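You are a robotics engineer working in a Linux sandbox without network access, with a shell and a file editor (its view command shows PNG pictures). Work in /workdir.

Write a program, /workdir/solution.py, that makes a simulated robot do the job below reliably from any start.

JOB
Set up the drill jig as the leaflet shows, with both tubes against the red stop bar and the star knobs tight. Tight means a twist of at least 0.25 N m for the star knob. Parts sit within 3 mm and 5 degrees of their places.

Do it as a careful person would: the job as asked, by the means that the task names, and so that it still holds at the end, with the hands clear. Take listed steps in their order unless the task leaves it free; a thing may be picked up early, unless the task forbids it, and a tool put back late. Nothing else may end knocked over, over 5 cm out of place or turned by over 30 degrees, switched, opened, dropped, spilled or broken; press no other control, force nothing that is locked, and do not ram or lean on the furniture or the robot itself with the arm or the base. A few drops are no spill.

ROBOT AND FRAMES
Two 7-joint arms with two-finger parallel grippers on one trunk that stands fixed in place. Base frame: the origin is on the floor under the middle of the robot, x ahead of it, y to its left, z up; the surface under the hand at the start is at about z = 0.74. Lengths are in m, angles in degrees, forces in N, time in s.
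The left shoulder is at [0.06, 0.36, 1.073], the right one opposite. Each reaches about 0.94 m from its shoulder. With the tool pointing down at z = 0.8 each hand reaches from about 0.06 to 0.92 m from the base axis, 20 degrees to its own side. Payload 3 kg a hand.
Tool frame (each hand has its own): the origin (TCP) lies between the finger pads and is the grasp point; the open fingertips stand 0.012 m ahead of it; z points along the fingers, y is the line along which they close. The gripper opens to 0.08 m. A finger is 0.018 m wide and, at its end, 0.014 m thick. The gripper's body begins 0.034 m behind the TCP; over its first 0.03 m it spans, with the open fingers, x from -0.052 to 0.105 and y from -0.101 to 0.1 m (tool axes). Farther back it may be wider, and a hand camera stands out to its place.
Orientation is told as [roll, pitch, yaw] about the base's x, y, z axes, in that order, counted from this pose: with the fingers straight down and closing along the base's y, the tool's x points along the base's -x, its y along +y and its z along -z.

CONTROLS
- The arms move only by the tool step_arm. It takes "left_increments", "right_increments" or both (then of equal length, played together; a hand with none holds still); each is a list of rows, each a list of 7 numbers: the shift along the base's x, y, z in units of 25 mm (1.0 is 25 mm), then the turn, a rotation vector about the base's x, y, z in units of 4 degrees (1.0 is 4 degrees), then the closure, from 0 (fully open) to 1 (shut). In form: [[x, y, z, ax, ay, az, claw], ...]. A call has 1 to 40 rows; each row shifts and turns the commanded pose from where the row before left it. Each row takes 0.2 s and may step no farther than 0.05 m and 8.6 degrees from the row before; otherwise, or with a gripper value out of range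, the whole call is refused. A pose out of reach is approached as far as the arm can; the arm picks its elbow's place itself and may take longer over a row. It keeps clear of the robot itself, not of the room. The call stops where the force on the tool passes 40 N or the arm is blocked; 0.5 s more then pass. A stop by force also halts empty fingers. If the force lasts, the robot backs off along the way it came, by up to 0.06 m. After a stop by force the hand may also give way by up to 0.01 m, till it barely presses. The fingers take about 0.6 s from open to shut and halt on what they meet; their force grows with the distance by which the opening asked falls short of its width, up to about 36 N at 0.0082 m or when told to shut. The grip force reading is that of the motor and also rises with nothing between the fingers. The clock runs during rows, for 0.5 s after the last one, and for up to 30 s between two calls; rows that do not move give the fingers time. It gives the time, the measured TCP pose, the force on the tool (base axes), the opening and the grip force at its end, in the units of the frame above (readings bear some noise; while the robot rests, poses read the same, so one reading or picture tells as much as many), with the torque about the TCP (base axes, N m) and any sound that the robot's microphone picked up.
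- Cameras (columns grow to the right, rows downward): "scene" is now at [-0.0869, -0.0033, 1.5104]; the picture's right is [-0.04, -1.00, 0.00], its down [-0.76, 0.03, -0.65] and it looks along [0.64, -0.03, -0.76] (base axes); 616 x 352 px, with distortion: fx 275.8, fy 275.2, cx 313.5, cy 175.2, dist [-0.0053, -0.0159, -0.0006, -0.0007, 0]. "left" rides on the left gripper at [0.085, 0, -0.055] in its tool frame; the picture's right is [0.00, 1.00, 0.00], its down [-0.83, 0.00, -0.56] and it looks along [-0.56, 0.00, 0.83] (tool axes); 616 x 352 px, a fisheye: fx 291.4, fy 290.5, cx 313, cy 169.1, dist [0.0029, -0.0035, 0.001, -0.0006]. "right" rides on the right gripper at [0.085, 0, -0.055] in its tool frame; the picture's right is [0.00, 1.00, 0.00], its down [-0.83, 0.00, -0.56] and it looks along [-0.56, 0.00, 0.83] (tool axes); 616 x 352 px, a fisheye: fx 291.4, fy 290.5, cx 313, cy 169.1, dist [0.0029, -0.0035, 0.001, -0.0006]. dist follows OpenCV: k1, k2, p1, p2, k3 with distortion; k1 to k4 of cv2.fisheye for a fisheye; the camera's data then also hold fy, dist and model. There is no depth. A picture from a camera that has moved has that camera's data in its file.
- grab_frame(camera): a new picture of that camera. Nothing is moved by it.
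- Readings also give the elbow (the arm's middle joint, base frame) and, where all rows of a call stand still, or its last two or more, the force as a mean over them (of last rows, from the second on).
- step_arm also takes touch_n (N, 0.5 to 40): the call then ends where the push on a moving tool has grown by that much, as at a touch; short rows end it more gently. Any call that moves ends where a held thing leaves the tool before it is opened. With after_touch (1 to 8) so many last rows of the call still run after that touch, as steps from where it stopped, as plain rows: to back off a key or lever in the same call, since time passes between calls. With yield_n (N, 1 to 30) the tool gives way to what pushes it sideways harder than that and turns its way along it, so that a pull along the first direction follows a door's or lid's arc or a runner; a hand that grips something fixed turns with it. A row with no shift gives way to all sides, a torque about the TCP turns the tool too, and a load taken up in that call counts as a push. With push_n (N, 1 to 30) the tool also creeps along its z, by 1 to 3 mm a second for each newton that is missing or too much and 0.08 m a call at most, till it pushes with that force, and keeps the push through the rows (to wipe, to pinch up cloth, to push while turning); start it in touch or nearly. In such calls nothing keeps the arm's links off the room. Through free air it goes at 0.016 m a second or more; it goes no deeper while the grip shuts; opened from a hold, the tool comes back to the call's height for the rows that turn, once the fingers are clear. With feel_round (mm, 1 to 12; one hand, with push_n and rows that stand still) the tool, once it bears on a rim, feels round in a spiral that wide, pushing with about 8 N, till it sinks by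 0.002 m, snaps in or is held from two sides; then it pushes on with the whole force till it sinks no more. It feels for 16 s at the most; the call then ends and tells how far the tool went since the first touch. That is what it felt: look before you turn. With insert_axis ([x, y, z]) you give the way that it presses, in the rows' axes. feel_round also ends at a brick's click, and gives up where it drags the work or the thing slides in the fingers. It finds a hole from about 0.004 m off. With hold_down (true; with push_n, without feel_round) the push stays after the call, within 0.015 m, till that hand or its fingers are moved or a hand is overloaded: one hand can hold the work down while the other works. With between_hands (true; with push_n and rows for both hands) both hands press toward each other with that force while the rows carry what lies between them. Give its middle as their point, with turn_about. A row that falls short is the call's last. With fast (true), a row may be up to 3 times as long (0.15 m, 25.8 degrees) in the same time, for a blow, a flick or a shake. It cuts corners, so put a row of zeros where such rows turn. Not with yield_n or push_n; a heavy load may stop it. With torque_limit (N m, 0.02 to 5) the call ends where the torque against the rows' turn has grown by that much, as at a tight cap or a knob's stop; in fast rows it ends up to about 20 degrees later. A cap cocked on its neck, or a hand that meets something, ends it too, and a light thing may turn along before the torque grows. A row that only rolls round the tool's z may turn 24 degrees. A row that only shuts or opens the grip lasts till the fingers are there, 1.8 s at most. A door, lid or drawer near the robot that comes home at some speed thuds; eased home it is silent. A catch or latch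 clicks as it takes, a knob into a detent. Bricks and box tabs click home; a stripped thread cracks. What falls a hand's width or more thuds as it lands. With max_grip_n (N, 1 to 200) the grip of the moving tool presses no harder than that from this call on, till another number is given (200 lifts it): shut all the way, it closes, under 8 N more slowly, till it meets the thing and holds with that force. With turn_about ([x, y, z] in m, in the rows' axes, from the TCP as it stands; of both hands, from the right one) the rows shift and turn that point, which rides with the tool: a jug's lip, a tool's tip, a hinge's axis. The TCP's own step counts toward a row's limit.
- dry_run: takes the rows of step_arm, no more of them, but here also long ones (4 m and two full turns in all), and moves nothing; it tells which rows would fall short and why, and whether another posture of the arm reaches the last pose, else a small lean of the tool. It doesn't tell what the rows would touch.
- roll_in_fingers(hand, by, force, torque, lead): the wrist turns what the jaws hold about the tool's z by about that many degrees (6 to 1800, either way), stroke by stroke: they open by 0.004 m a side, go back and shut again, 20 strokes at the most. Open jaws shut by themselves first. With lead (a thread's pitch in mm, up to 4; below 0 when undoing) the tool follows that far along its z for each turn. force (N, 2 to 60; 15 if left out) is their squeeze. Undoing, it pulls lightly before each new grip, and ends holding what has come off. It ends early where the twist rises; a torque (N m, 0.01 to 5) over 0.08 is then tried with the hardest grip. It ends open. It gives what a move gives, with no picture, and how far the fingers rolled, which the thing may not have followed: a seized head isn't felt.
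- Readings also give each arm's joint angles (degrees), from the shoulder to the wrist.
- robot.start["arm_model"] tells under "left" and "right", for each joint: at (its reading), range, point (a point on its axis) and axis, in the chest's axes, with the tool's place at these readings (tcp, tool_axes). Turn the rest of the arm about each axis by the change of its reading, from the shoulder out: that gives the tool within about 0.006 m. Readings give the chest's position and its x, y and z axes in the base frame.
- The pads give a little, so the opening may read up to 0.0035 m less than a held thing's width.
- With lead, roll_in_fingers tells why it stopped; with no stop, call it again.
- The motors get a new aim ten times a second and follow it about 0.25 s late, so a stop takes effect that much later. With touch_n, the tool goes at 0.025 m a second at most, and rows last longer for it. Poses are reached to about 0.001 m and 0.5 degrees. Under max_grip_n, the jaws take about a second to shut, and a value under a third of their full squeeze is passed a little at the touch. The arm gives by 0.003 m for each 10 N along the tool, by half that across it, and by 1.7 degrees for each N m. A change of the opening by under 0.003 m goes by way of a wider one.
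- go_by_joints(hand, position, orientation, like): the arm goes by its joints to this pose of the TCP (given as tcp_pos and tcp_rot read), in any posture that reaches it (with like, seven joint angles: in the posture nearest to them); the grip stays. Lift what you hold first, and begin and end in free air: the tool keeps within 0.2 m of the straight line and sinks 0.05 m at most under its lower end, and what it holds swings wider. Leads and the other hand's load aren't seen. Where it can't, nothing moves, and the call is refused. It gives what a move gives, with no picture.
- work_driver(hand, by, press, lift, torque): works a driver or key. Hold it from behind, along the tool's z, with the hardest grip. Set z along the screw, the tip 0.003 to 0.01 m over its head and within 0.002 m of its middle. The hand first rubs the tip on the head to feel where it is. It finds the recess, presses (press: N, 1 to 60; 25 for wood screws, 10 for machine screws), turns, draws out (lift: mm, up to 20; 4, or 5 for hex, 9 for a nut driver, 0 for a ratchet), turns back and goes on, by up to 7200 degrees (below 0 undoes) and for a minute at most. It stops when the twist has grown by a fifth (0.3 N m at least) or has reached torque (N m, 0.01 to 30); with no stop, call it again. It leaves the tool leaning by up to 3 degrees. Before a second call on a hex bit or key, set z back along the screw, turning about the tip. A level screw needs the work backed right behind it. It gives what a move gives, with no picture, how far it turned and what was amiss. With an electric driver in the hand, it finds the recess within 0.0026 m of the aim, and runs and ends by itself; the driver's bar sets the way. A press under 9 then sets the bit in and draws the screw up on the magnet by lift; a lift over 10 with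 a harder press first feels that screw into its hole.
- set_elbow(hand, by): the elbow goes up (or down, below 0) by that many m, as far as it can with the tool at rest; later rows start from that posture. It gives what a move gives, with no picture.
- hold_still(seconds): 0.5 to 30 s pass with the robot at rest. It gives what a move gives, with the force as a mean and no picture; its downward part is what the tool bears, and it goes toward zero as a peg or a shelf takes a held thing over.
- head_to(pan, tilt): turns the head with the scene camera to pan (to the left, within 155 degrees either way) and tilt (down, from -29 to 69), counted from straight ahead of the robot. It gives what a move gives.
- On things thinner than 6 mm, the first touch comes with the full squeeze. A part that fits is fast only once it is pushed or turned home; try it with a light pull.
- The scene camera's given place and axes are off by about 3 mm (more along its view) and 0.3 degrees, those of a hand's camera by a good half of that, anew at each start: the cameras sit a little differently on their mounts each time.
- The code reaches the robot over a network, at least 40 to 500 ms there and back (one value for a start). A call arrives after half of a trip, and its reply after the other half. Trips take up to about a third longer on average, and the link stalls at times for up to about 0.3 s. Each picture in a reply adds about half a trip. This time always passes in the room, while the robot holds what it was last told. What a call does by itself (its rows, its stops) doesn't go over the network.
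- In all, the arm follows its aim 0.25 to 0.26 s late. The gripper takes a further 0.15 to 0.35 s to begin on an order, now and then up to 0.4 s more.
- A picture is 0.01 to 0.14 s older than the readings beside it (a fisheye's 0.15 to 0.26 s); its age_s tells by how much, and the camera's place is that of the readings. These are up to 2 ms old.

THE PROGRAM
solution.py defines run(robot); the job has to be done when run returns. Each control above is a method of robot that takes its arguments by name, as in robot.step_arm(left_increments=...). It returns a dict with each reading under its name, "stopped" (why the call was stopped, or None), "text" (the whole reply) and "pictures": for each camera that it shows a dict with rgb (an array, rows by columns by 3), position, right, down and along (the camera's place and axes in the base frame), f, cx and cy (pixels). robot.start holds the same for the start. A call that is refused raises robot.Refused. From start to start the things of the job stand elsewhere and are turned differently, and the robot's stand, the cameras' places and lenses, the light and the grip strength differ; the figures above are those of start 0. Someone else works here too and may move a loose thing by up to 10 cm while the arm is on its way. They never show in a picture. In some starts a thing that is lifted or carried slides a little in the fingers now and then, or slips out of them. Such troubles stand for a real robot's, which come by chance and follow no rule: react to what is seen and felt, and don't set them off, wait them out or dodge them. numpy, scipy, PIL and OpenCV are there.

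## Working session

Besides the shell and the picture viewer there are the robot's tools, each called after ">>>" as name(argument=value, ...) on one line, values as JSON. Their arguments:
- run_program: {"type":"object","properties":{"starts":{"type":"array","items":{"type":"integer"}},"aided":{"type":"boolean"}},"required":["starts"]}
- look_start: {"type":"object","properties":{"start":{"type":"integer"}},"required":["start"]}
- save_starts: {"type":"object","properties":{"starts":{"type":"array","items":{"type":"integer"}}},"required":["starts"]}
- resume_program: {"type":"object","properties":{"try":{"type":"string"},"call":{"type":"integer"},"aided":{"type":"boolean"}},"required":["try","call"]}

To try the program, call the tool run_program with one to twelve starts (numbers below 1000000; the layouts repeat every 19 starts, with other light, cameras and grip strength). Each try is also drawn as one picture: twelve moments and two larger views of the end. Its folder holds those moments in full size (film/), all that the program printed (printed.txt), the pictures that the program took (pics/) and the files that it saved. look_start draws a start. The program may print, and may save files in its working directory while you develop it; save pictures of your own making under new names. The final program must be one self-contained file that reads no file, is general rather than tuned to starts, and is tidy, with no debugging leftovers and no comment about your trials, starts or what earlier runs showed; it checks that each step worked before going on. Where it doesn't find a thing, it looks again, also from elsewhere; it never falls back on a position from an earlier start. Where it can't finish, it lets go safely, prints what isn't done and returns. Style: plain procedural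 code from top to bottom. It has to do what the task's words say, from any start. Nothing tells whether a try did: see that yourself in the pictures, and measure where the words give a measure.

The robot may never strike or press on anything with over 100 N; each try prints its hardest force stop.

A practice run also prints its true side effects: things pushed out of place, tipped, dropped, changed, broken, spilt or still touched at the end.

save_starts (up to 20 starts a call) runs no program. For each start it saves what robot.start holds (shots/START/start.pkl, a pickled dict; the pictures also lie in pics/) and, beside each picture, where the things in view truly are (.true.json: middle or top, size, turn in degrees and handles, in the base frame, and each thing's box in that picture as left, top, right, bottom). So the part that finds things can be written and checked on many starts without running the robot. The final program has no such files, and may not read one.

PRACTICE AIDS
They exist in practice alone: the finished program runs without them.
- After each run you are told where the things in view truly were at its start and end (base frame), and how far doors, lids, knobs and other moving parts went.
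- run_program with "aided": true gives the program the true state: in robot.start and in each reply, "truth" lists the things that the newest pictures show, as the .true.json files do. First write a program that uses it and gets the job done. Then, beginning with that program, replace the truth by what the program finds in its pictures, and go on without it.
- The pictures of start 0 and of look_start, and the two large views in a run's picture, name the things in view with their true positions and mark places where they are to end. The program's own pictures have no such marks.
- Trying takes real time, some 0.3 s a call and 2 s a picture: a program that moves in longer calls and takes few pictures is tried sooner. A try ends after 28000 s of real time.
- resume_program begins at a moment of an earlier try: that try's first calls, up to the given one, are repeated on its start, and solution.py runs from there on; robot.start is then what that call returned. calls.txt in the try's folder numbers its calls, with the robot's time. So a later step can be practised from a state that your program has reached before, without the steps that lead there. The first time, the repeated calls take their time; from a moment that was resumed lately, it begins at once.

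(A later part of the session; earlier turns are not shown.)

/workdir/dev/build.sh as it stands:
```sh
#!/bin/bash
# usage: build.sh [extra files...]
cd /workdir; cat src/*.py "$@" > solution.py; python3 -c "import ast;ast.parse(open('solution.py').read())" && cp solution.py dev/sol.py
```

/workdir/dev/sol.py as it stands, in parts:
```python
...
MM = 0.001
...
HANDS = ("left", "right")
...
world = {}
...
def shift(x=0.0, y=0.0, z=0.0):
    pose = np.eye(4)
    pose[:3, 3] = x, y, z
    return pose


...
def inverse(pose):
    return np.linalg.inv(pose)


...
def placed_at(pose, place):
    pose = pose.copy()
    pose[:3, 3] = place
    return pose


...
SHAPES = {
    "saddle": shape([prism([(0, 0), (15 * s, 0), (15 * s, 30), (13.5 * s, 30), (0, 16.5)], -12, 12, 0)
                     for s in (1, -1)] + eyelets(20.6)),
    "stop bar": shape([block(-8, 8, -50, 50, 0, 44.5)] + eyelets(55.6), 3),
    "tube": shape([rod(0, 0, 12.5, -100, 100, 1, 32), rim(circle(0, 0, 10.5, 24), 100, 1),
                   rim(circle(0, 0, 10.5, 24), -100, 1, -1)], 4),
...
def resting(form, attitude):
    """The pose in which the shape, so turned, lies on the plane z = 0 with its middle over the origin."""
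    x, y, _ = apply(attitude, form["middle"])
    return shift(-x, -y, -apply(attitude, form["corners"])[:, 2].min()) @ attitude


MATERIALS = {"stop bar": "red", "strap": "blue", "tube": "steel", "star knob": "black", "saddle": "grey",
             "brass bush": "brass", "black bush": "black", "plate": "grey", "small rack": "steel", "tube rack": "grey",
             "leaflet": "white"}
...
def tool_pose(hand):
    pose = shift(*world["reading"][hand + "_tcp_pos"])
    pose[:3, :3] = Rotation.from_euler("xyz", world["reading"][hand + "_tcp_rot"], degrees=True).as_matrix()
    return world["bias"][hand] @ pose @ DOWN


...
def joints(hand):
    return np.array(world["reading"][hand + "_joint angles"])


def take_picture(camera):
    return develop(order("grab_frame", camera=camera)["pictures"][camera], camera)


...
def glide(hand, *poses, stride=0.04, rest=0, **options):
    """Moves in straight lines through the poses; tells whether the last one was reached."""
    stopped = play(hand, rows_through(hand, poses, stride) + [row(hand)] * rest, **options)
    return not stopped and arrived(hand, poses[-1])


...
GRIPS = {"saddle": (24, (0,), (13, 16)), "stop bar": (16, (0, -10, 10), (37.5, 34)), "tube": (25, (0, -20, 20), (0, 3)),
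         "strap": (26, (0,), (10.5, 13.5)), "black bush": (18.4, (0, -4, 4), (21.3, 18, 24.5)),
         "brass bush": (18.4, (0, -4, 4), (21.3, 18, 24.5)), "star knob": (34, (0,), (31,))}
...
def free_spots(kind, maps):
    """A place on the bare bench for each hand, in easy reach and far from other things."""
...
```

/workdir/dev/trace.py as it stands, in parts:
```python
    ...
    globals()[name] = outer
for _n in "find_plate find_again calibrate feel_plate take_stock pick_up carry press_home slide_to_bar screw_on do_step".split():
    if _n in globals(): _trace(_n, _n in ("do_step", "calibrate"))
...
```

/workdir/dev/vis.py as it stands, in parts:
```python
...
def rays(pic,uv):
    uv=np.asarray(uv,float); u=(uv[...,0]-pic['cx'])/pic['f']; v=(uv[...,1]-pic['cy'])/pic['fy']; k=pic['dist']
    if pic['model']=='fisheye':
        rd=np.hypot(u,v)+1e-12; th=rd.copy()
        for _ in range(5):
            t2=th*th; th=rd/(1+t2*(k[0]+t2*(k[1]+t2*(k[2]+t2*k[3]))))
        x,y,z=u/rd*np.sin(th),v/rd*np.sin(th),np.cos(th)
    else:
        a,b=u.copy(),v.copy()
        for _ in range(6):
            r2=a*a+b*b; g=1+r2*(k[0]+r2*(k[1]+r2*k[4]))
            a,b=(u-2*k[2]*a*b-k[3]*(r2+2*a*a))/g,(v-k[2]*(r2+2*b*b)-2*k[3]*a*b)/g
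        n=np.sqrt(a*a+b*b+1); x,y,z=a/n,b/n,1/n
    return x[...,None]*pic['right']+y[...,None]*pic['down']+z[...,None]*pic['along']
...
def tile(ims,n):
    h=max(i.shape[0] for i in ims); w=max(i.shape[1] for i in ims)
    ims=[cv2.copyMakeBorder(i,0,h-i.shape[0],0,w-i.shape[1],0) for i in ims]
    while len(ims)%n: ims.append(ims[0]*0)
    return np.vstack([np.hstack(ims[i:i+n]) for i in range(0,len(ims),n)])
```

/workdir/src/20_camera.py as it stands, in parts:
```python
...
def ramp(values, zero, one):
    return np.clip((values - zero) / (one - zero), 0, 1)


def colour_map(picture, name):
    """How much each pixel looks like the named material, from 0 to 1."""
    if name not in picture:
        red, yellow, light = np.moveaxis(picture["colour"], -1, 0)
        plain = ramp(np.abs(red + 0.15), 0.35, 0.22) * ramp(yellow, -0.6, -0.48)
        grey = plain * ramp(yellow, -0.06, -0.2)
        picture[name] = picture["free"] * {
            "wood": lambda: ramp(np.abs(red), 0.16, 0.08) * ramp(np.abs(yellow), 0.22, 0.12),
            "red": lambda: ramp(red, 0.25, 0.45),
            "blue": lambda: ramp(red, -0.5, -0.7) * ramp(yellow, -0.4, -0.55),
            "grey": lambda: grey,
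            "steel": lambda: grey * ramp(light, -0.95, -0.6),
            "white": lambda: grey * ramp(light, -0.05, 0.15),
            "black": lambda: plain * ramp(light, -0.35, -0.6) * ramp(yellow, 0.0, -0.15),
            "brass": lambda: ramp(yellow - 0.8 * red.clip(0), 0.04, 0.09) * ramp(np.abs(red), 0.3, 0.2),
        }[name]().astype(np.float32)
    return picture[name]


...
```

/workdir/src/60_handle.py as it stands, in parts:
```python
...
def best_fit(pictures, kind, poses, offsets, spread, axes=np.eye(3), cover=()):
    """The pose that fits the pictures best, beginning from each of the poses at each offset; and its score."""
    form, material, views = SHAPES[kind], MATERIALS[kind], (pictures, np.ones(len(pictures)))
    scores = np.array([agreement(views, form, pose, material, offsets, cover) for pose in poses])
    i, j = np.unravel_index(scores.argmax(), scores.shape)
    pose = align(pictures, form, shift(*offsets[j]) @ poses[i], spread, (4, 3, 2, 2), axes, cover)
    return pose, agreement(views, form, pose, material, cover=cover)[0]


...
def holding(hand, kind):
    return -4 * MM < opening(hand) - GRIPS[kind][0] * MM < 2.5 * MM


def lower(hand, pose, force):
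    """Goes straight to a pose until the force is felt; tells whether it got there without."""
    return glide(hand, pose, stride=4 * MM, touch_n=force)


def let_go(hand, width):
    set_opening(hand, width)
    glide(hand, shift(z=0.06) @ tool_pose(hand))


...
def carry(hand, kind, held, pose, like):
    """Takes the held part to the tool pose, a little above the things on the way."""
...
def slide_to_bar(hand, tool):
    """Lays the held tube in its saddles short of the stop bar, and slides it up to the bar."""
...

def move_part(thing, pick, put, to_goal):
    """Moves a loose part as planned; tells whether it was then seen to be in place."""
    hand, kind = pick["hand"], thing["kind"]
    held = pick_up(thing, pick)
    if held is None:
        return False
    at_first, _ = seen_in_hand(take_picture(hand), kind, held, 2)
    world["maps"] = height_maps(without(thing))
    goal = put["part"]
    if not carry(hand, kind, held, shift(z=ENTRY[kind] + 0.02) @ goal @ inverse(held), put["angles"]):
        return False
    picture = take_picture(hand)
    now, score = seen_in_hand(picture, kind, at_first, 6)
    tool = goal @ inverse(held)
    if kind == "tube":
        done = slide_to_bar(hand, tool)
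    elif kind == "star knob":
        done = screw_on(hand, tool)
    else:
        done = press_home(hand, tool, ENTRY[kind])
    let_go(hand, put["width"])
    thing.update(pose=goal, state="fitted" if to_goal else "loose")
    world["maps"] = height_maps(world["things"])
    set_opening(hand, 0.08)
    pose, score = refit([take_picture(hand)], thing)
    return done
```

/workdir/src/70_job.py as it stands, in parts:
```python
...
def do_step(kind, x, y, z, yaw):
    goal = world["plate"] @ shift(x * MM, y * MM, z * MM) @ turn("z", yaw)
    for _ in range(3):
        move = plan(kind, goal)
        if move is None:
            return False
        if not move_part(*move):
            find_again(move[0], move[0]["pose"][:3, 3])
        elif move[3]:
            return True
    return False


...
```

```bash
cd /workdir && sed -n '/do_step (tube, 34/,$p' runs/015_start7/printed.txt | grep -v "pick_up\|carry\|plan " | cut -c1-250 | head -120
```

```text
[235 350s] do_step (tube, 34, 0, 34.2, 0)
    [241 360s] refit tube loose moved [-1.1  0.6 -0. ] [ 0.   0.  -0.1] score 0.89 P[743.5, -277.0, 756.3][0.8, 0.1, 76.7]
    [245 367s] step_arm {'touch_n': 5} P[171.4, -328.3, 4.3][0.2, 0.6, -13.8] F[1.0, -0.2, -0.2] T[0.02, -0.04, 0.0] op45.0 g0  
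  [249 370s] in hand tube moved [-0.1 -0.5 -0.6] [-0.   0.7 -0.2] score 0.47 P[172.6, -329.0, 4.5][0.2, 0.6, -13.3] F[-0.3, 0.7, 0.6] T[-0.05, -0.11, -0.04] op24.3 g44
  [249 370s]    TRUE in hand [-1.1 -1.8  1.4] tilt 11 yaw -13.0
  [252 377s] in hand tube moved [-0.   0.3 -0.1] [ 0.  -0.1  0.2] score 0.42 P[35.1, 0.5, 67.4][-0.3, 0.2, 89.8] F[0.1, 0.0, -1.5] T[-0.02, -0.02, 0.01] op24.3 g44
  [252 377s]    TRUE in hand [1.7 0.9 2.5] tilt 11 yaw 90.0
  [252 377s] slide_to_bar 
    [254 380s] step_arm {'touch_n': 3} P[33.7, -3.1, 40.6][0.2, -0.2, 90.1] F[1.2, 0.6, -1.4] T[0.1, 0.02, -0.04] op24.3 g44 STOP stopped in row 4 (right hand): touch 
    [255 382s] step_arm {'touch_n': 5} P[33.8, 1.4, 40.9][0.2, 0.0, 90.1] F[-0.7, -0.9, -1.3] T[0.04, -0.01, -0.04] op24.3 g44 STOP stopped in row 9 (right hand): touch 
  [255 382s] slide_to_bar  -> True cpu0.0
  [259 387s] refit tube fitted moved [0.2 2.  0. ] [0.  0.  0.2] score 0.84 P[604.4, 53.6, 790.4][-0.1, 0.0, 0.4]
[259 387s] do_step  -> True cpu0.4
[259 387s] do_step (tube, -34, 0, 34.2, 0)
    [264 394s] refit tube loose moved [ 0.5 -1.3 -0. ] [0. 0. 0.] score 0.81 P[591.1, -250.3, 771.7][-0.0, -0.0, 0.2]
    [267 401s] step_arm {'touch_n': 5} P[21.2, -301.6, 18.7][0.0, -0.1, 89.8] F[0.4, -0.1, -0.2] T[0.01, 0.02, 0.01] op45.0 g0  
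  [270 403s] in hand tube moved [-0.  -0.  -0.3] [-0.   0.7 -0.1] score 0.42 P[19.5, -301.4, 18.7][0.1, -0.1, 89.8] F[-3.1, 0.1, 0.5] T[0.0, 0.06, 0.04] op24.6 g44
  [270 403s]    TRUE in hand [-0.2 -0.4  1.5] tilt 3 yaw -90.0
  [273 409s] in hand tube moved [-0.  -0.  -0.8] [ 0.  -0.6 -0.1] score 0.42 P[-35.4, 0.6, 67.6][0.0, 0.0, 90.2] F[-0.9, -0.3, -1.8] T[0.0, -0.03, 0.01] op24.6 g44
  [273 409s]    TRUE in hand [-0.3 -0.1  1.4] tilt 3 yaw -90.0
  [273 409s] slide_to_bar 
    [276 413s] step_arm {'touch_n': 3} P[-34.2, -3.5, 39.8][0.0, 0.0, 90.2] F[0.4, -0.3, -1.8] T[0.0, -0.03, -0.04] op24.6 g44 STOP stopped in row 4 (right hand): touch 
    [277 415s] step_arm {'touch_n': 5} P[-34.2, -0.6, 39.8][0.0, 0.0, 90.2] F[0.3, -0.9, -2.2] T[-0.03, 0.01, -0.1] op24.6 g44 STOP stopped in row 7 (right hand): touch 
  [277 415s] slide_to_bar  -> True cpu0.0
  [281 420s] refit tube fitted moved [0.3 3.  0. ] [0.  0.  0.2] score 0.82 P[536.6, 54.4, 790.4][-0.1, 0.0, 0.4]
[281 420s] do_step  -> True cpu0.4
[281 420s] do_step (strap, 0, 42, 42.7, 90)
    [287 429s] refit strap loose moved [-0.1  0.9  0. ] [-0.  -0.  -0.1] score 1.00 P[399.5, 101.7, 740.2][-0.0, 0.0, 55.6]
    [290 435s] step_arm {'touch_n': 5} P[-170.6, 51.4, -0.6][-0.4, -0.1, -34.6] F[0.8, 0.2, -0.4] T[0.03, 0.0, -0.02] op46.0 g0  
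  [292 436s] in hand strap moved [ 0.4  0.3 -1. ] [0.  0.2 0.2] score 0.46 P[-170.6, 51.6, -0.3][-0.4, -0.1, -34.5] F[-0.3, 1.1, 0.9] T[-0.13, -0.08, -0.02] op25.6 g44
  [292 436s]    TRUE in hand [-0.4 -0.1  0.5] tilt 0 yaw -124.0
  [295 443s] in hand strap moved [ 1.4 -0.5 -1.5] [-0.   0.7 -0.4] score 0.50 P[-0.0, 40.8, 106.3][0.3, -0.0, 179.9] F[0.3, 0.7, -1.9] T[0.04, 0.02, 0.01] op25.6 g44
  [295 443s]    TRUE in hand [-1.2 -0.   1.2] tilt 1 yaw 90.0
  [295 443s] press_home 
    [299 448s] step_arm {'touch_n': 6} P[0.7, 43.0, 81.2][0.3, -0.0, 179.9] F[-0.3, 0.1, -1.8] T[0.01, -0.02, 0.0] op25.6 g44 STOP stopped in row 4 (left hand): touch 
    [300 450s] step_arm {'push_n': 15, 'insert_axis': [0, 0, -1]} P[0.7, 43.0, 81.1][0.5, 0.2, 179.9] F[-3.4, 3.5, 14.6] T[-0.06, 0.08, -0.02] op25.6 g45  
    [304 455s] step_arm {'touch_n': 6} P[0.3, 41.1, 59.1][-0.1, -0.0, -180.0] F[0.1, -0.2, -2.7] T[-0.02, -0.01, 0.0] op25.6 g44 STOP stopped in row 9 (left hand): touch 
  [304 455s] press_home  -> True cpu0.0
  [308 459s] refit strap fitted moved [-0.1  0.5  0. ] [ 0.  0. -0.] score 0.95 P[570.0, 94.0, 798.9][-0.0, 0.1, 90.1]
[308 459s] do_step  -> True cpu0.4
[308 459s] do_step (strap, 0, -42, 42.7, 90)
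    [313 468s] refit strap loose moved [0.1 0.5 0. ] [ 0.  -0.  -0.1] score 1.01 P[478.7, 538.2, 740.2][0.0, -0.0, 131.8]
    [317 474s] step_arm {'touch_n': 5} P[-89.6, 487.3, 0.0][0.0, -0.0, 41.7] F[-0.5, -0.7, -0.3] T[-0.02, 0.02, 0.0] op45.7 g0  
  [319 476s] in hand strap moved [ 0.5  1.  -1. ] [0.1 0.3 0.4] score 1.00 P[-89.5, 487.3, 0.1][0.0, -0.1, 41.3] F[1.2, -0.5, 0.1] T[-0.06, 0.04, 0.01] op25.4 g44
  [319 476s]    TRUE in hand [ 1.4 -0.3  0.3] tilt 0 yaw -48.0
    [320 476s] dry_run: left hand would fall short: row 19, 20, 21, 22, 23, 24, 25 (row 19: joint 7 at its end (1 is at the shoulder); short by 0.011 m and 3.0 degrees; another posture of the arm reaches the last pose)
    [321 476s] dry_run: left hand would fall short: row 19, 20, 21, 22, 23, 24, 25 (row 19: joint 7 at its end (1 is at the shoulder); short by 0.014 m and 3.0 degrees; another posture of the arm reaches the last pose)
    [322 476s] dry_run: left hand would fall short: row 19, 20, 21, 22, 23, 24, 25 (row 19: joint 7 at its end (1 is at the shoulder); short by 0.021 m and 5.0 degrees; another posture of the arm reaches the last pose)
  [326 489s] in hand strap moved [ 1.8  0.2 -0.2] [0.1 2.9 0.1] score 0.24 P[0.0, -41.3, 105.0][-0.3, -0.1, -179.6] F[0.3, 0.1, -1.2] T[0.02, 0.02, 0.0] op25.4 g44
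  [326 489s]    TRUE in hand [ 0.6 -0.7  0.7] tilt 0 yaw 91.0
  [326 489s] press_home 
    [329 493s] step_arm {'touch_n': 6} P[-1.3, -42.5, 80.3][0.2, -0.1, 179.9] F[1.1, -0.3, -2.2] T[-0.01, 0.01, -0.01] op25.4 g44 STOP stopped in row 4 (left hand): touch 
    [330 495s] step_arm {'push_n': 15, 'insert_axis': [0, 0, -1]} P[-1.7, -43.0, 58.0][0.0, -0.3, 179.8] F[-7.7, 1.1, 13.2] T[0.2, 0.29, 0.02] op25.4 g44  
  [330 495s] press_home  -> True cpu0.0
  [334 500s] refit strap fitted moved [0.8 0.6 0. ] [0. 0. 0.] score 0.97 P[571.1, 10.1, 798.9][-0.0, 0.1, 90.2]
[334 500s] do_step  -> True cpu0.4
[334 500s] do_step (black bush, 34, 42, 47.2, 0)
    [340 510s] refit black bush loose moved [-0.4  1.6  0. ] [-0. -0.  0.] score 0.88 P[367.0, -154.4, 740.2][-0.0, -0.0, -0.6]
    [345 518s] step_arm {'touch_n': 5} P[-204.0, -203.7, 8.5][-0.1, -0.0, 29.2] F[0.8, 0.5, 0.1] T[-0.04, -0.02, 0.02] op38.2 g0  
  [348 520s] in hand black bush moved [-0.4 -0.5 -0.6] [ 0.  -3.3  0. ] score 0.69 P[-204.0, -205.6, 9.3][-0.1, -0.0, 29.2] F[0.7, 0.7, 0.9] T[-0.03, 0.01, -0.02] op17.9 g44
  [348 520s]    TRUE in hand [ 1.2 -2.  -0.3] tilt 1 yaw 78.0
  [351 527s] in hand black bush moved [-0.4 -0.  -0.9] [ 0.  -0.9  0. ] score 0.73 P[34.7, 42.4, 104.5][0.2, 0.1, -44.8] F[0.4, 0.6, 0.3] T[0.0, -0.01, 0.0] op17.9 g44
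  [351 527s]    TRUE in hand [-0.9 -0.9  0.3] tilt 1 yaw 4.0
  [351 527s] press_home 
    [354 531s] step_arm {'touch_n': 6} P[33.5, 42.6, 73.1][-0.1, 0.3, -44.9] F[-0.2, 0.8, 1.3] T[0.01, 0.0, 0.01] op18.0 g44 STOP stopped in row 5 (right hand): touch 
  [354 531s] press_home  -> True cpu0.0
  [358 535s] refit black bush fitted moved [-0.4 -0.6  0. ] [-0. -0.  0.] score 0.79 P[603.8, 92.9, 803.4][0.0, -0.0, -134.8]
[358 535s] do_step  -> True cpu0.4
[358 535s] do_step (black bush, -34, 42, 47.2, 0)
    [363 544s] refit black bush loose moved [-0.2  0.5  0. ] [0. 0. 0.] score 0.72 P[433.7, 16.0, 740.2][0.0, 0.0, -1.3]
    [367 551s] step_arm {'touch_n': 5} P[-135.4, -32.9, 10.4][0.2, 0.1, 148.2] F[0.0, 0.2, 1.1] T[-0.01, 0.01, 0.04] op38.5 g0  
  [374 556s] in hand black bush moved [-0.1  0.2 -0.3] [-0.   2.5 -0. ] score 0.45 P[-137.2, -35.8, 9.4][0.1, -0.1, 148.4] F[-0.4, 0.6, -0.1] T[0.0, 0.0, -0.01] op17.9 g44
  [374 556s]    TRUE in hand [ 1.   1.9 -1.2] tilt 0 yaw 22.0
    [375 556s] dry_run: right hand would fall short: row 23, 24, 25, 26 (row 23: joint 7 at its end (1 is at the shoulder); short by 0.007 m and 9.0 degrees; another posture of the arm reaches the last pose)
    [376 556s] dry_run: right hand would fall short: row 23, 24, 25, 26 (row 23: joint 7 at its end (1 is at the shoulder); short by 0.017 m and 5.0 degrees; another posture of the arm reaches the last pose)
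    [377 556s] dry_run: right hand would fall short: row 23, 24, 25, 26 (row 23: joint 7 at its end (1 is at the shoulder); short by 0.008 m and 2.0 degrees; another posture of the arm reaches the last pose)
  [381 569s] in hand black bush moved [-0.9  0.1 -0.3] [-0.   0.5 -0. ] score 0.30 P[-36.3, 40.7, 104.4][-0.1, -0.3, -44.9] F[0.3, -0.1, -0.5] T[0.0, 0.01, -0.01] op17.9 g44
  [381 569s]    TRUE in hand [-1.5 -1.5 -0.9] tilt 0 yaw -171.0
  [381 569s] press_home 
    [383 572s] step_arm {'touch_n': 6} P[-33.3, 41.9, 84.0][0.2, 0.1, -44.9] F[-0.7, 0.4, -0.6] T[-0.01, -0.01, -0.01] op17.7 g44 STOP stopped in row 3 (right hand): touch 
    [384 574s] step_arm {'push_n': 15, 'insert_axis': [0, 0, -1]} P[-33.5, 42.8, 72.9][0.3, 0.1, -44.9] F[-4.8, -2.4, 14.3] T[-0.15, 0.11, -0.02] op17.7 g44  
  [384 574s] press_home  -> True cpu0.0
  [388 579s] refit black bush fitted moved [ 1.6 -0.3 -0. ] [-0. -0.  0.] score 0.82 P[537.7, 93.1, 803.4][0.0, -0.0, -134.8]
[388 579s] do_step  -> True cpu0.4
[388 579s] do_step (brass bush, 34, -42, 47.2, 0)
    [393 588s] refit brass bush loose moved [-1.3  0.8  0. ] [ 0. -0.  0.] score 0.82 P[509.9, -393.4, 740.2][0.0, -0.0, 0.0]
    [395 593s] step_arm {'touch_n': 5} P[-61.7, -444.8, 9.3][-0.1, -0.1, 89.8] F[-0.4, -1.2, 0.5] T[0.0, 0.0, 0.01] op38.3 g0  
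  [397 594s] in hand brass bush moved [-0.7 -0.2 -0.2] [ 0.1 -3.3  0. ] score 0.82 P[-62.4, -444.9, 10.0][-0.1, -0.1, 89.8] F[-0.2, 0.1, 0.7] T[-0.02, 0.02, 0.02] op16.7 g44
  [397 594s]    TRUE in hand [1.5 0.2 0.4] tilt 1 yaw 111.0
  [400 601s] in hand brass bush moved [-0.9 -0.1 -0.8] [ 0.  -0.9  0. ] score 0.40 P[34.3, -41.7, 103.7][-0.2, -0.3, -45.1] F[-0.1, 0.9, 0.0] T[0.01, 0.02, 0.01] op16.7 g44
  [400 601s]    TRUE in hand [-1.4 -1.6  0.8] tilt 1 yaw -24.0
  [400 601s] press_home 
    [406 607s] step_arm {'touch_n': 6} P[34.0, -41.7, 84.4][0.0, 0.2, -45.1] F[0.2, 0.2, 0.2] T[0.04, 0.03, 0.02] op16.7 g44 STOP stopped in row 3 (right hand): touch 
    [407 609s] step_arm {'push_n': 15, 'insert_axis': [0, 0, -1]} P[34.0, -41.3, 73.8][0.1, 0.2, -45.1] F[-5.2, -3.0, 13.4] T[-0.09, 0.11, 0.03] op16.7 g44  
  [407 609s] press_home  -> True cpu0.0
  [411 615s] refit brass bush fitted moved [ 0.3 -0.8  0. ] [-0. -0. -0.] score 0.70 P[604.7, 8.7, 803.4][0.0, -0.0, -134.8]
[411 615s] do_step  -> True cpu0.4
[411 615s] do_step (brass bush, -34, -42, 47.2, 0)
    [417 626s] refit brass bush loose moved [0.  0.3 0. ] [ 0.  0. -0.] score 0.90 P[434.9, -51.9, 740.2][0.0, 0.0, 1.3]
    [420 631s] step_arm {'touch_n': 5} P[-135.6, -103.4, 9.7][-0.2, 0.1, -178.9] F[-0.8, 0.4, 0.2] T[0.02, -0.01, -0.03] op38.8 g0  
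  [422 633s] in hand brass bush moved [-0.7 -0.5 -0.7] [ 0.  -2.7  0. ] score 0.77 P[-135.6, -102.9, 9.7][0.3, 0.2, -178.9] F[-0.6, -0.2, 0.0] T[0.01, 0.0, 0.03] op17.0 g44
  [422 633s]    TRUE in hand [-0.9 -0.  -0.3] tilt 0 yaw -23.0
  [425 640s] in hand brass bush moved [ 0.5 -0.1  0.1] [ 0.  -0.5  0. ] score 0.70 P[-34.7, -40.3, 104.8][-0.2, -0.4, -134.7] F[0.2, -1.0, -0.7] T[0.02, -0.01, 0.04] op17.0 g44
  [425 640s]    TRUE in hand [-0.3  0.8  1.4] tilt 1 yaw 22.0
  [425 640s] press_home 
    [428 644s] step_arm {'touch_n': 6} P[-32.7, -42.4, 73.8][-0.2, 0.2, -135.2] F[0.2, -1.0, 0.6] T[-0.04, 0.02, 0.03] op17.0 g44 STOP stopped in row 5 (left hand): touch 
  [428 644s] press_home  -> True cpu0.0
  [432 648s] refit brass bush fitted moved [0.8 0.2 0. ] [-0.  0. -0.] score 0.77 P[537.2, 9.6, 803.4][0.0, 0.0, 135.2]
[432 648s] do_step  -> True cpu0.4
[432 648s] do_step (star knob, 0, 42, 58.7, 0)
    [438 657s] refit star knob loose moved [-1.1  1.2  0. ] [-0.  -0.  -0.1] score 0.79 P[448.6, -198.1, 745.2][-0.0, -0.0, 30.4]
    [440 662s] step_arm {'touch_n': 5} P[-123.0, -247.8, 24.5][-0.3, 0.1, 0.1] F[0.5, -0.3, 0.5] T[0.0, 0.01, 0.03] op54.0 g0  
  [443 665s] in hand star knob moved [-0.9 -0.1 -0.3] [-0.1  0.1  0. ] score 0.44 P[-122.8, -249.3, 24.5][0.1, -0.2, 0.5] F[0.7, -0.7, -0.1] T[0.04, 0.01, 0.02] op35.8 g44
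  [443 665s]    TRUE in hand [-0.3 -1.8 -0.4] tilt 0 yaw -90.0
  [446 672s] in hand star knob moved [0.2 0.  0.4] [-0.1  0.6 -0. ] score 0.54 P[0.1, 43.8, 126.0][-0.1, 0.0, -44.9] F[0.2, -0.2, 0.3] T[0.02, 0.01, 0.01] op35.8 g44
  [446 672s]    TRUE in hand [-1.  -1.1  0.1] tilt 0 yaw -135.0
  [446 672s] screw_on 
    [449 676s] step_arm {'touch_n': 4} P[-0.7, 43.2, 102.6][-0.1, 0.0, -44.9] F[-0.1, 1.7, -0.3] T[-0.02, -0.03, 0.02] op35.8 g44 STOP stopped in row 4 (right hand): touch 
    [450 742s] roll_in_fingers {'hand': 'right', 'by': 1800, 'lead': 1.25, 'torque': 0.45, 'force': 20} P[-0.2, 42.6, 100.2][0.1, -0.1, -85.3] F[0.5, -0.1, -0.9] T[-0.03, 0.01, 0.03] op54.9 g0  {'fingers rolled': 940.0, 'strokes': 6}
    [451 808s] roll_in_fingers {'hand': 'right', 'by': 1800, 'lead': 1.25, 'torque': 0.45, 'force': 20} P[-0.3, 43.5, 97.3][-0.5, -0.1, -86.2] F[0.3, -0.1, 0.2] T[-0.02, 0.01, -0.02] op54.9 g0  {'fingers rolled': 900.0, 'strokes': 6}
```

View /workdir/runs/015_start7/film.png

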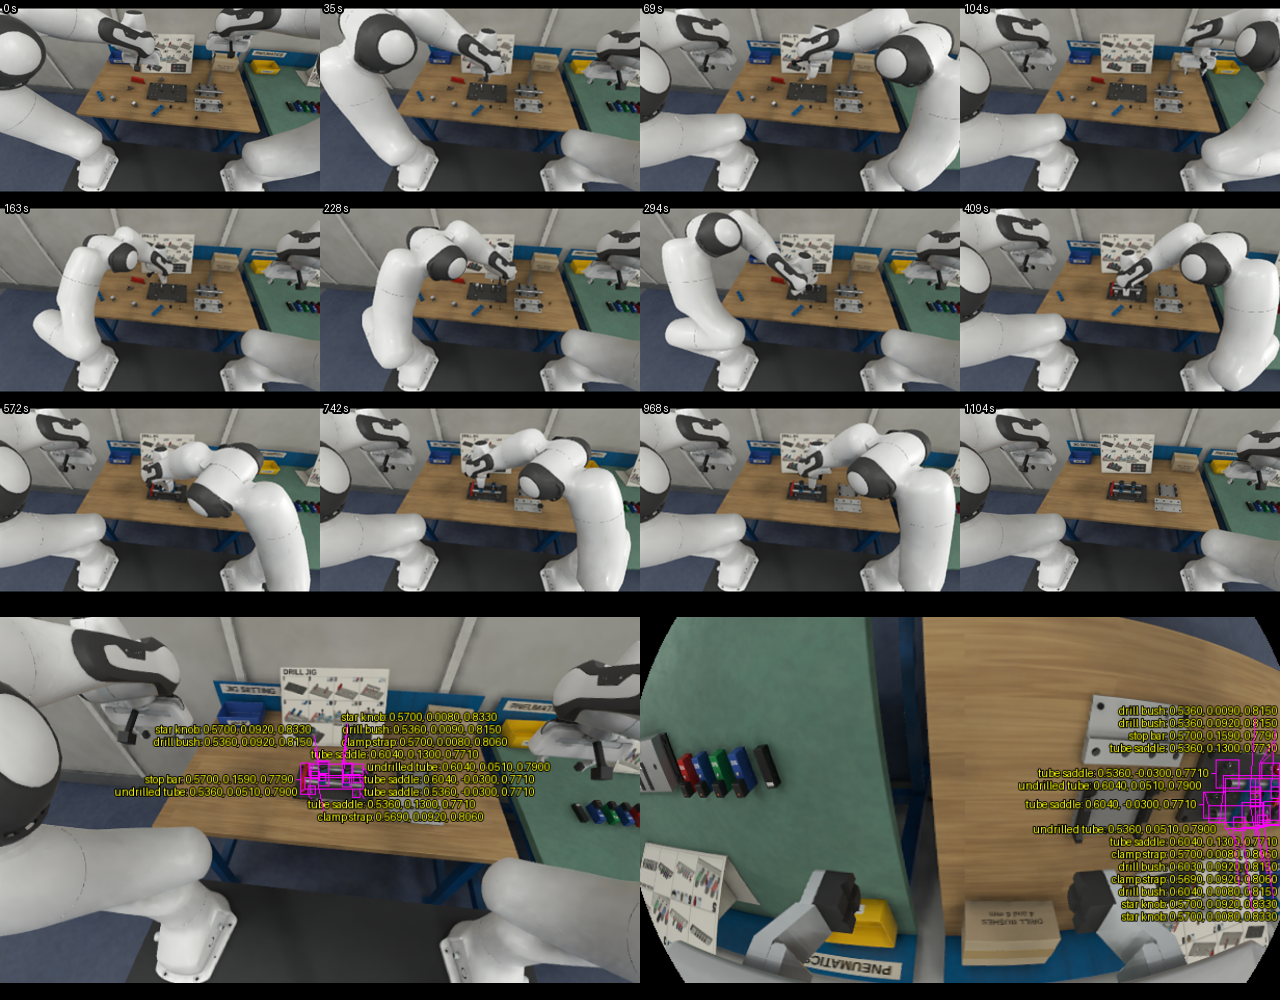

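```bash
cd /workdir && ls runs/015_start9/pics/*.png | wc -l; ls runs/015_start9/pics/*.png | tail -12; grep -c grab_frame runs/015_start9/calls.txt; grep "TRUE\|in hand" runs/015_start9/printed.txt | cut -c1-110
```

```text
73
runs/015_start9/pics/355_left.png
runs/015_start9/pics/362_left.png
runs/015_start9/pics/377_left.png
runs/015_start9/pics/383_right.png
runs/015_start9/pics/388_right.png
runs/015_start9/pics/393_right.png
runs/015_start9/pics/398_right.png
runs/015_start9/pics/403_right.png
runs/015_start9/pics/407_right.png
runs/015_start9/pics/413_right.png
runs/015_start9/pics/418_right.png
runs/015_start9/pics/422_right.png
70
  [102 194s] in hand saddle moved [-0.3  0.7 -0.4] [-0.1 -0.2  0.2] score 0.51 P[-214.6, 133.4, 1.9][-0.1, -0.
  [102 194s]    TRUE in hand [0.7 0.1 0.4] tilt 0 yaw -7.0
  [105 202s] in hand saddle moved [-0.6 -0.6 -0.8] [ 0.1  0.5 -0.2] score 0.39 P[36.4, 81.5, 47.0][0.2, 0.2, 0
  [105 202s]    TRUE in hand [ 0.8 -0.9  0.7] tilt 0 yaw 90.0
  [122 228s] in hand saddle moved [ 1.   0.6 -1.9] [-0.1 -0.5  0.2] score 0.60 P[-57.3, 299.8, 0.9][-0.0, -0.1
  [122 228s]    TRUE in hand [ 1.8  0.3 -0.1] tilt 0 yaw 40.0
  [125 236s] in hand saddle moved [ 0.3 -0.6 -0.3] [ 0.1  0.8 -0.2] score 0.43 P[33.7, -80.5, 48.9][-0.3, -0.1
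  [125 236s]    TRUE in hand [ 0.4 -0.8  1.3] tilt 0 yaw 90.0
  [141 262s] in hand saddle moved [-0.6  0.2 -0.9] [-0.   0.1  0.1] score 0.30 P[-136.1, 177.3, 1.4][0.3, 0.3,
  [141 262s]    TRUE in hand [ 0.9  0.1 -0.4] tilt 0 yaw 19.0
  [144 270s] in hand saddle moved [ 1.6  0.2 -0.4] [-0.1  0.8  0. ] score 0.61 P[-32.8, 79.0, 49.8][-0.1, -0.3
  [144 270s]    TRUE in hand [ 0.8 -0.5  0.7] tilt 1 yaw -90.0
  [169 309s] in hand saddle moved [-0.   0.3 -1.7] [-0.  -0.3  0.1] score 0.56 P[-177.1, 257.8, 2.3][0.1, -0.4
  [169 309s]    TRUE in hand [ 1.2 -0.4  0.2] tilt 0 yaw 45.0
  [172 317s] in hand saddle moved [ 0.4 -0.7 -0.7] [ 0.1  0.8 -0.2] score 0.55 P[-32.6, -81.8, 49.6][-0.2, 0.2
  [172 317s]    TRUE in hand [ 0.9 -0.2  1.6] tilt 1 yaw 90.0
  [191 347s] in hand stop bar moved [-0.3 -0.7  1.4] [-0.5  1.8 -0.3] score 1.00 P[73.8, 330.6, 26.1][0.0, 0.0
  [191 347s]    TRUE in hand [ 1.3  0.2 -0.7] tilt 1 yaw -58.0
  [194 354s] in hand stop bar moved [ 0.2  0.2 -1.5] [-0.1 -0.2  0.2] score 0.99 P[-1.5, 109.2, 73.0][-0.4, -0
  [194 354s]    TRUE in hand [ 1.4  0.9 -1.5] tilt 0 yaw -90.0
  [217 392s] in hand tube moved [-0.1  0.6 -0.2] [0.  0.6 0.2] score 0.42 P[166.9, -339.7, 3.0][-0.0, -0.3, 86
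  [217 392s]    TRUE in hand [-0.8  2.8  2.3] tilt 0 yaw -94.0
  [220 399s] in hand tube moved [-0.1  0.3 -0.4] [-0.  -0.3  0. ] score 0.48 P[33.0, 0.9, 66.7][-14.7, -0.0, 9
  [220 399s]    TRUE in hand [-0.5  1.4  1.4] tilt 15 yaw -90.0
  [243 432s] in hand tube moved [-0.1  0.4 -0.2] [0.  0.7 0.3] score 0.38 P[20.5, -301.0, 20.6][-0.0, -0.8, 90
  [243 432s]    TRUE in hand [-0.8  2.2  1.9] tilt 1 yaw -90.0
  [246 439s] in hand tube moved [-0.   0.1 -0.1] [-0.   0.  -0.1] score 0.39 P[-35.0, -0.4, 67.4][-0.3, -0.1, 
  [246 439s]    TRUE in hand [-0.3  2.2  2.3] tilt 1 yaw -90.0
  [267 473s] in hand strap moved [ 0.3  0.1 -1.1] [ 0.   0.4 -0.1] score 1.02 P[-154.1, 458.7, -1.6][-0.2, -0.
  [267 473s]    TRUE in hand [1.9 0.2 0.1] tilt 0 yaw -103.0
  [270 481s] in hand strap moved [ 0.3 -0.2 -0.3] [-0.   0.1 -0.1] score 0.99 P[-0.5, 41.1, 105.4][-0.2, 0.2, 
  [270 481s]    TRUE in hand [1.4 0.3 1.6] tilt 0 yaw -90.0
  [291 513s] in hand strap moved [-0.2 -0.1 -1.3] [-0.  -0.3 -0. ] score 0.44 P[-54.7, 202.7, -1.2][-0.1, -0.4
  [291 513s]    TRUE in hand [ 0.9  0.3 -0.3] tilt 0 yaw 147.0
  [294 521s] in hand strap moved [ 0.3 -0.2 -1. ] [-0.   0.7 -0.1] score 0.99 P[0.5, -41.3, 105.6][0.3, 0.4, 0
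  [294 521s]    TRUE in hand [ 1.5 -0.2  1.4] tilt 1 yaw 90.0
  [312 551s] in hand black bush moved [-1.3  0.4 -0.4] [-0.  -2.5 -0. ] score 0.52 P[-199.9, -146.6, 9.5][-0.4
  [312 551s]    TRUE in hand [-0.6 -0.1 -0.4] tilt 0 yaw 164.0
  [319 565s] in hand black bush moved [-1.1 -0.3 -0.6] [-0.  -0.7 -0. ] score 0.55 P[35.9, 39.8, 104.5][0.2, 0
  [319 565s]    TRUE in hand [ 0.5 -0.6  0.1] tilt 1 yaw 14.0
```

```bash
cd /workdir && python3 - <<'EOF'
import cv2,sys
sys.path.insert(0,'dev'); import vis,glob
fs=[glob.glob(f'runs/015_start9/pics/{n:03d}_*.png') for n in (355,362,377,383,388,393)]
cv2.imwrite('my/a.png',vis.tile([cv2.imread(f[0]) for f in fs if f],2))
EOF
```

```text
(no output)
```

View /workdir/my/a.png

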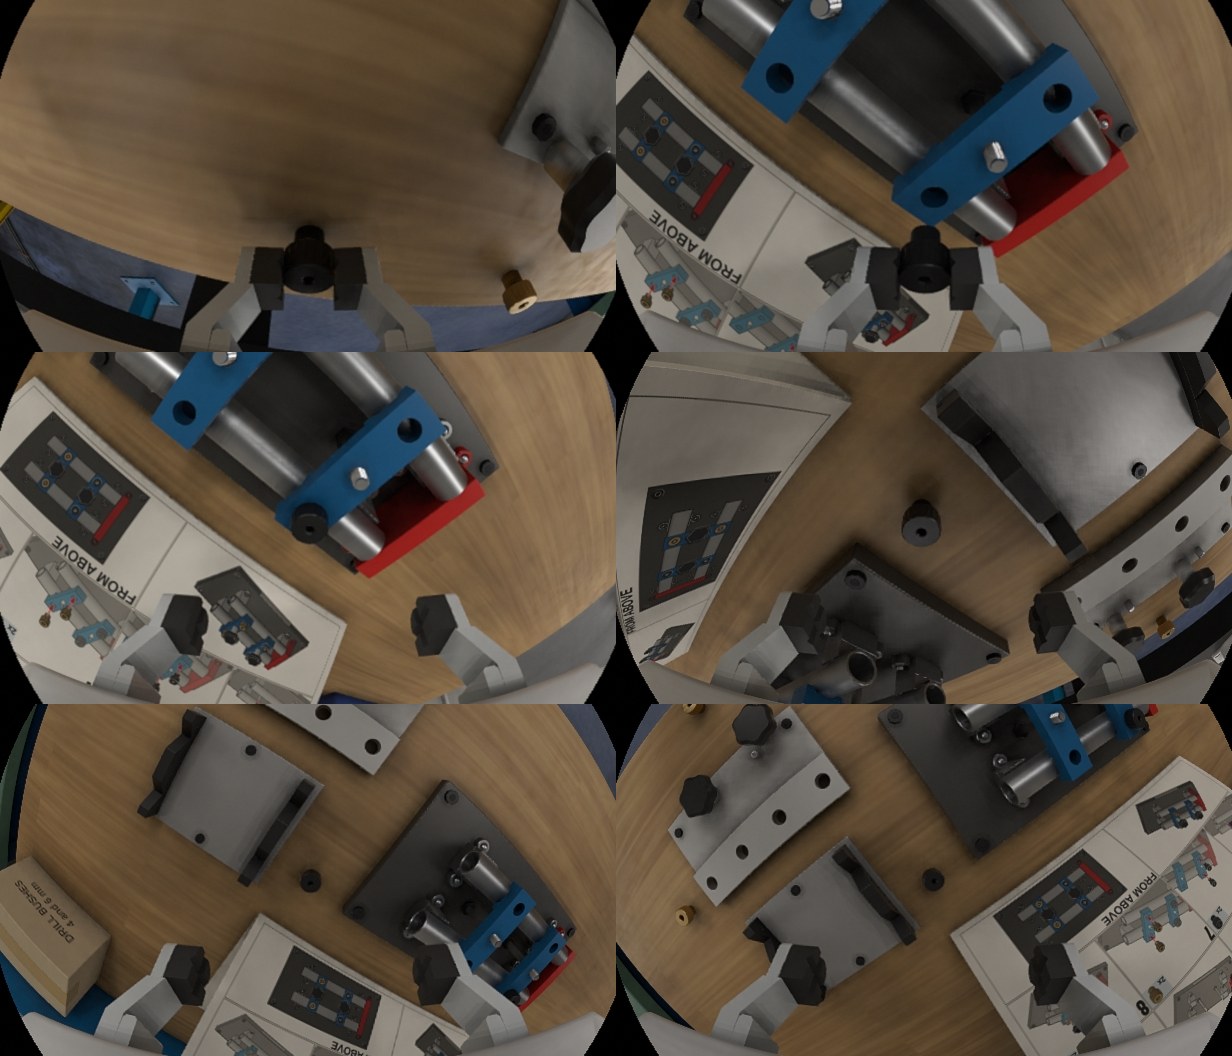

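```bash
cd /workdir && python3 - <<'EOF'
p='src/20_camera.py'; s=open(p).read()
s=s.replace('''            "wood": lambda: ramp(np.abs(red), 0.16, 0.08) * ramp(np.abs(yellow), 0.22, 0.12),
''','''            "not wood": lambda: 1 - ramp(np.abs(red), 0.16, 0.08) * ramp(np.abs(yellow), 0.22, 0.12),
''')
open(p,'w').write(s)
p='src/60_handle.py'; s=open(p).read()
s=s.replace('''    form, material, views = SHAPES[kind], MATERIALS[kind], (pictures, np.ones(len(pictures)))
''','''    form, views = SHAPES[kind], (pictures, np.ones(len(pictures)))
    material = MATERIALS[kind] if MATERIALS[kind] in ("red", "blue", "brass") else "not wood"
''')
s=s.replace('''def move_part(''','''def set_down(hand, tool):
    """Lowers the held part until it stands on the bench."""
    glide(hand, shift(z=0.012) @ tool, stride=0.01, rest=2)
    lower(hand, shift(z=-0.008) @ tool, 4)
    return True


def put_aside(hand, thing, held):
    """Sets the held part down at a free spot, from where it can be picked up afresh."""
    kind, part = thing["kind"], tool_pose(hand) @ held
    spot = free_spots(kind, world["maps"])[HANDS.index(hand)]
    thing["pose"] = spot @ resting(SHAPES[kind], placed_at(part, (0, 0, 0)))
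    tool = thing["pose"] @ inverse(held)
    if carry(hand, kind, held, shift(z=0.03) @ tool, joints(hand)):
        set_down(hand, tool)
    let_go(hand, GRIPS[kind][0] * MM + 0.02)


def move_part(''')
s=s.replace('''    if kind == "tube":
        done = slide_to_bar(hand, tool)''','''    if not to_goal:
        done = set_down(hand, tool)
    elif kind == "tube":
        done = slide_to_bar(hand, tool)''')
s=s.replace('''    let_go(hand, put["width"])
''','''    if not done and holding(hand, kind):
        put_aside(hand, thing, held)
        return False
    let_go(hand, put["width"])
''')
s=s.replace('''put["angles"]):
        return False
''','''put["angles"]):
        take_picture(hand)
        if holding(hand, kind):
            put_aside(hand, thing, held)
        else:
            thing["pose"] = tool_pose(hand) @ held
        return False
''')
open(p,'w').write(s)
p='src/70_job.py'; s=open(p).read()
s=s.replace("for _ in range(3):\n        move","for _ in range(5):\n        move")
open(p,'w').write(s)
EOF
grep -n '"wood"' src/*.py; sed -i 's/"find_plate find_again/"find_plate put_aside find_again/' dev/trace.py; dev/build.sh dev/trace.py
```

```text
src/20_camera.py:83:        world["wood"][picture["camera"]] = np.median(colour[wood], axis=0)
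src/20_camera.py:84:    reference = world["wood"].get(picture["camera"], np.array([0.25, 0.42, 4.6]))
```

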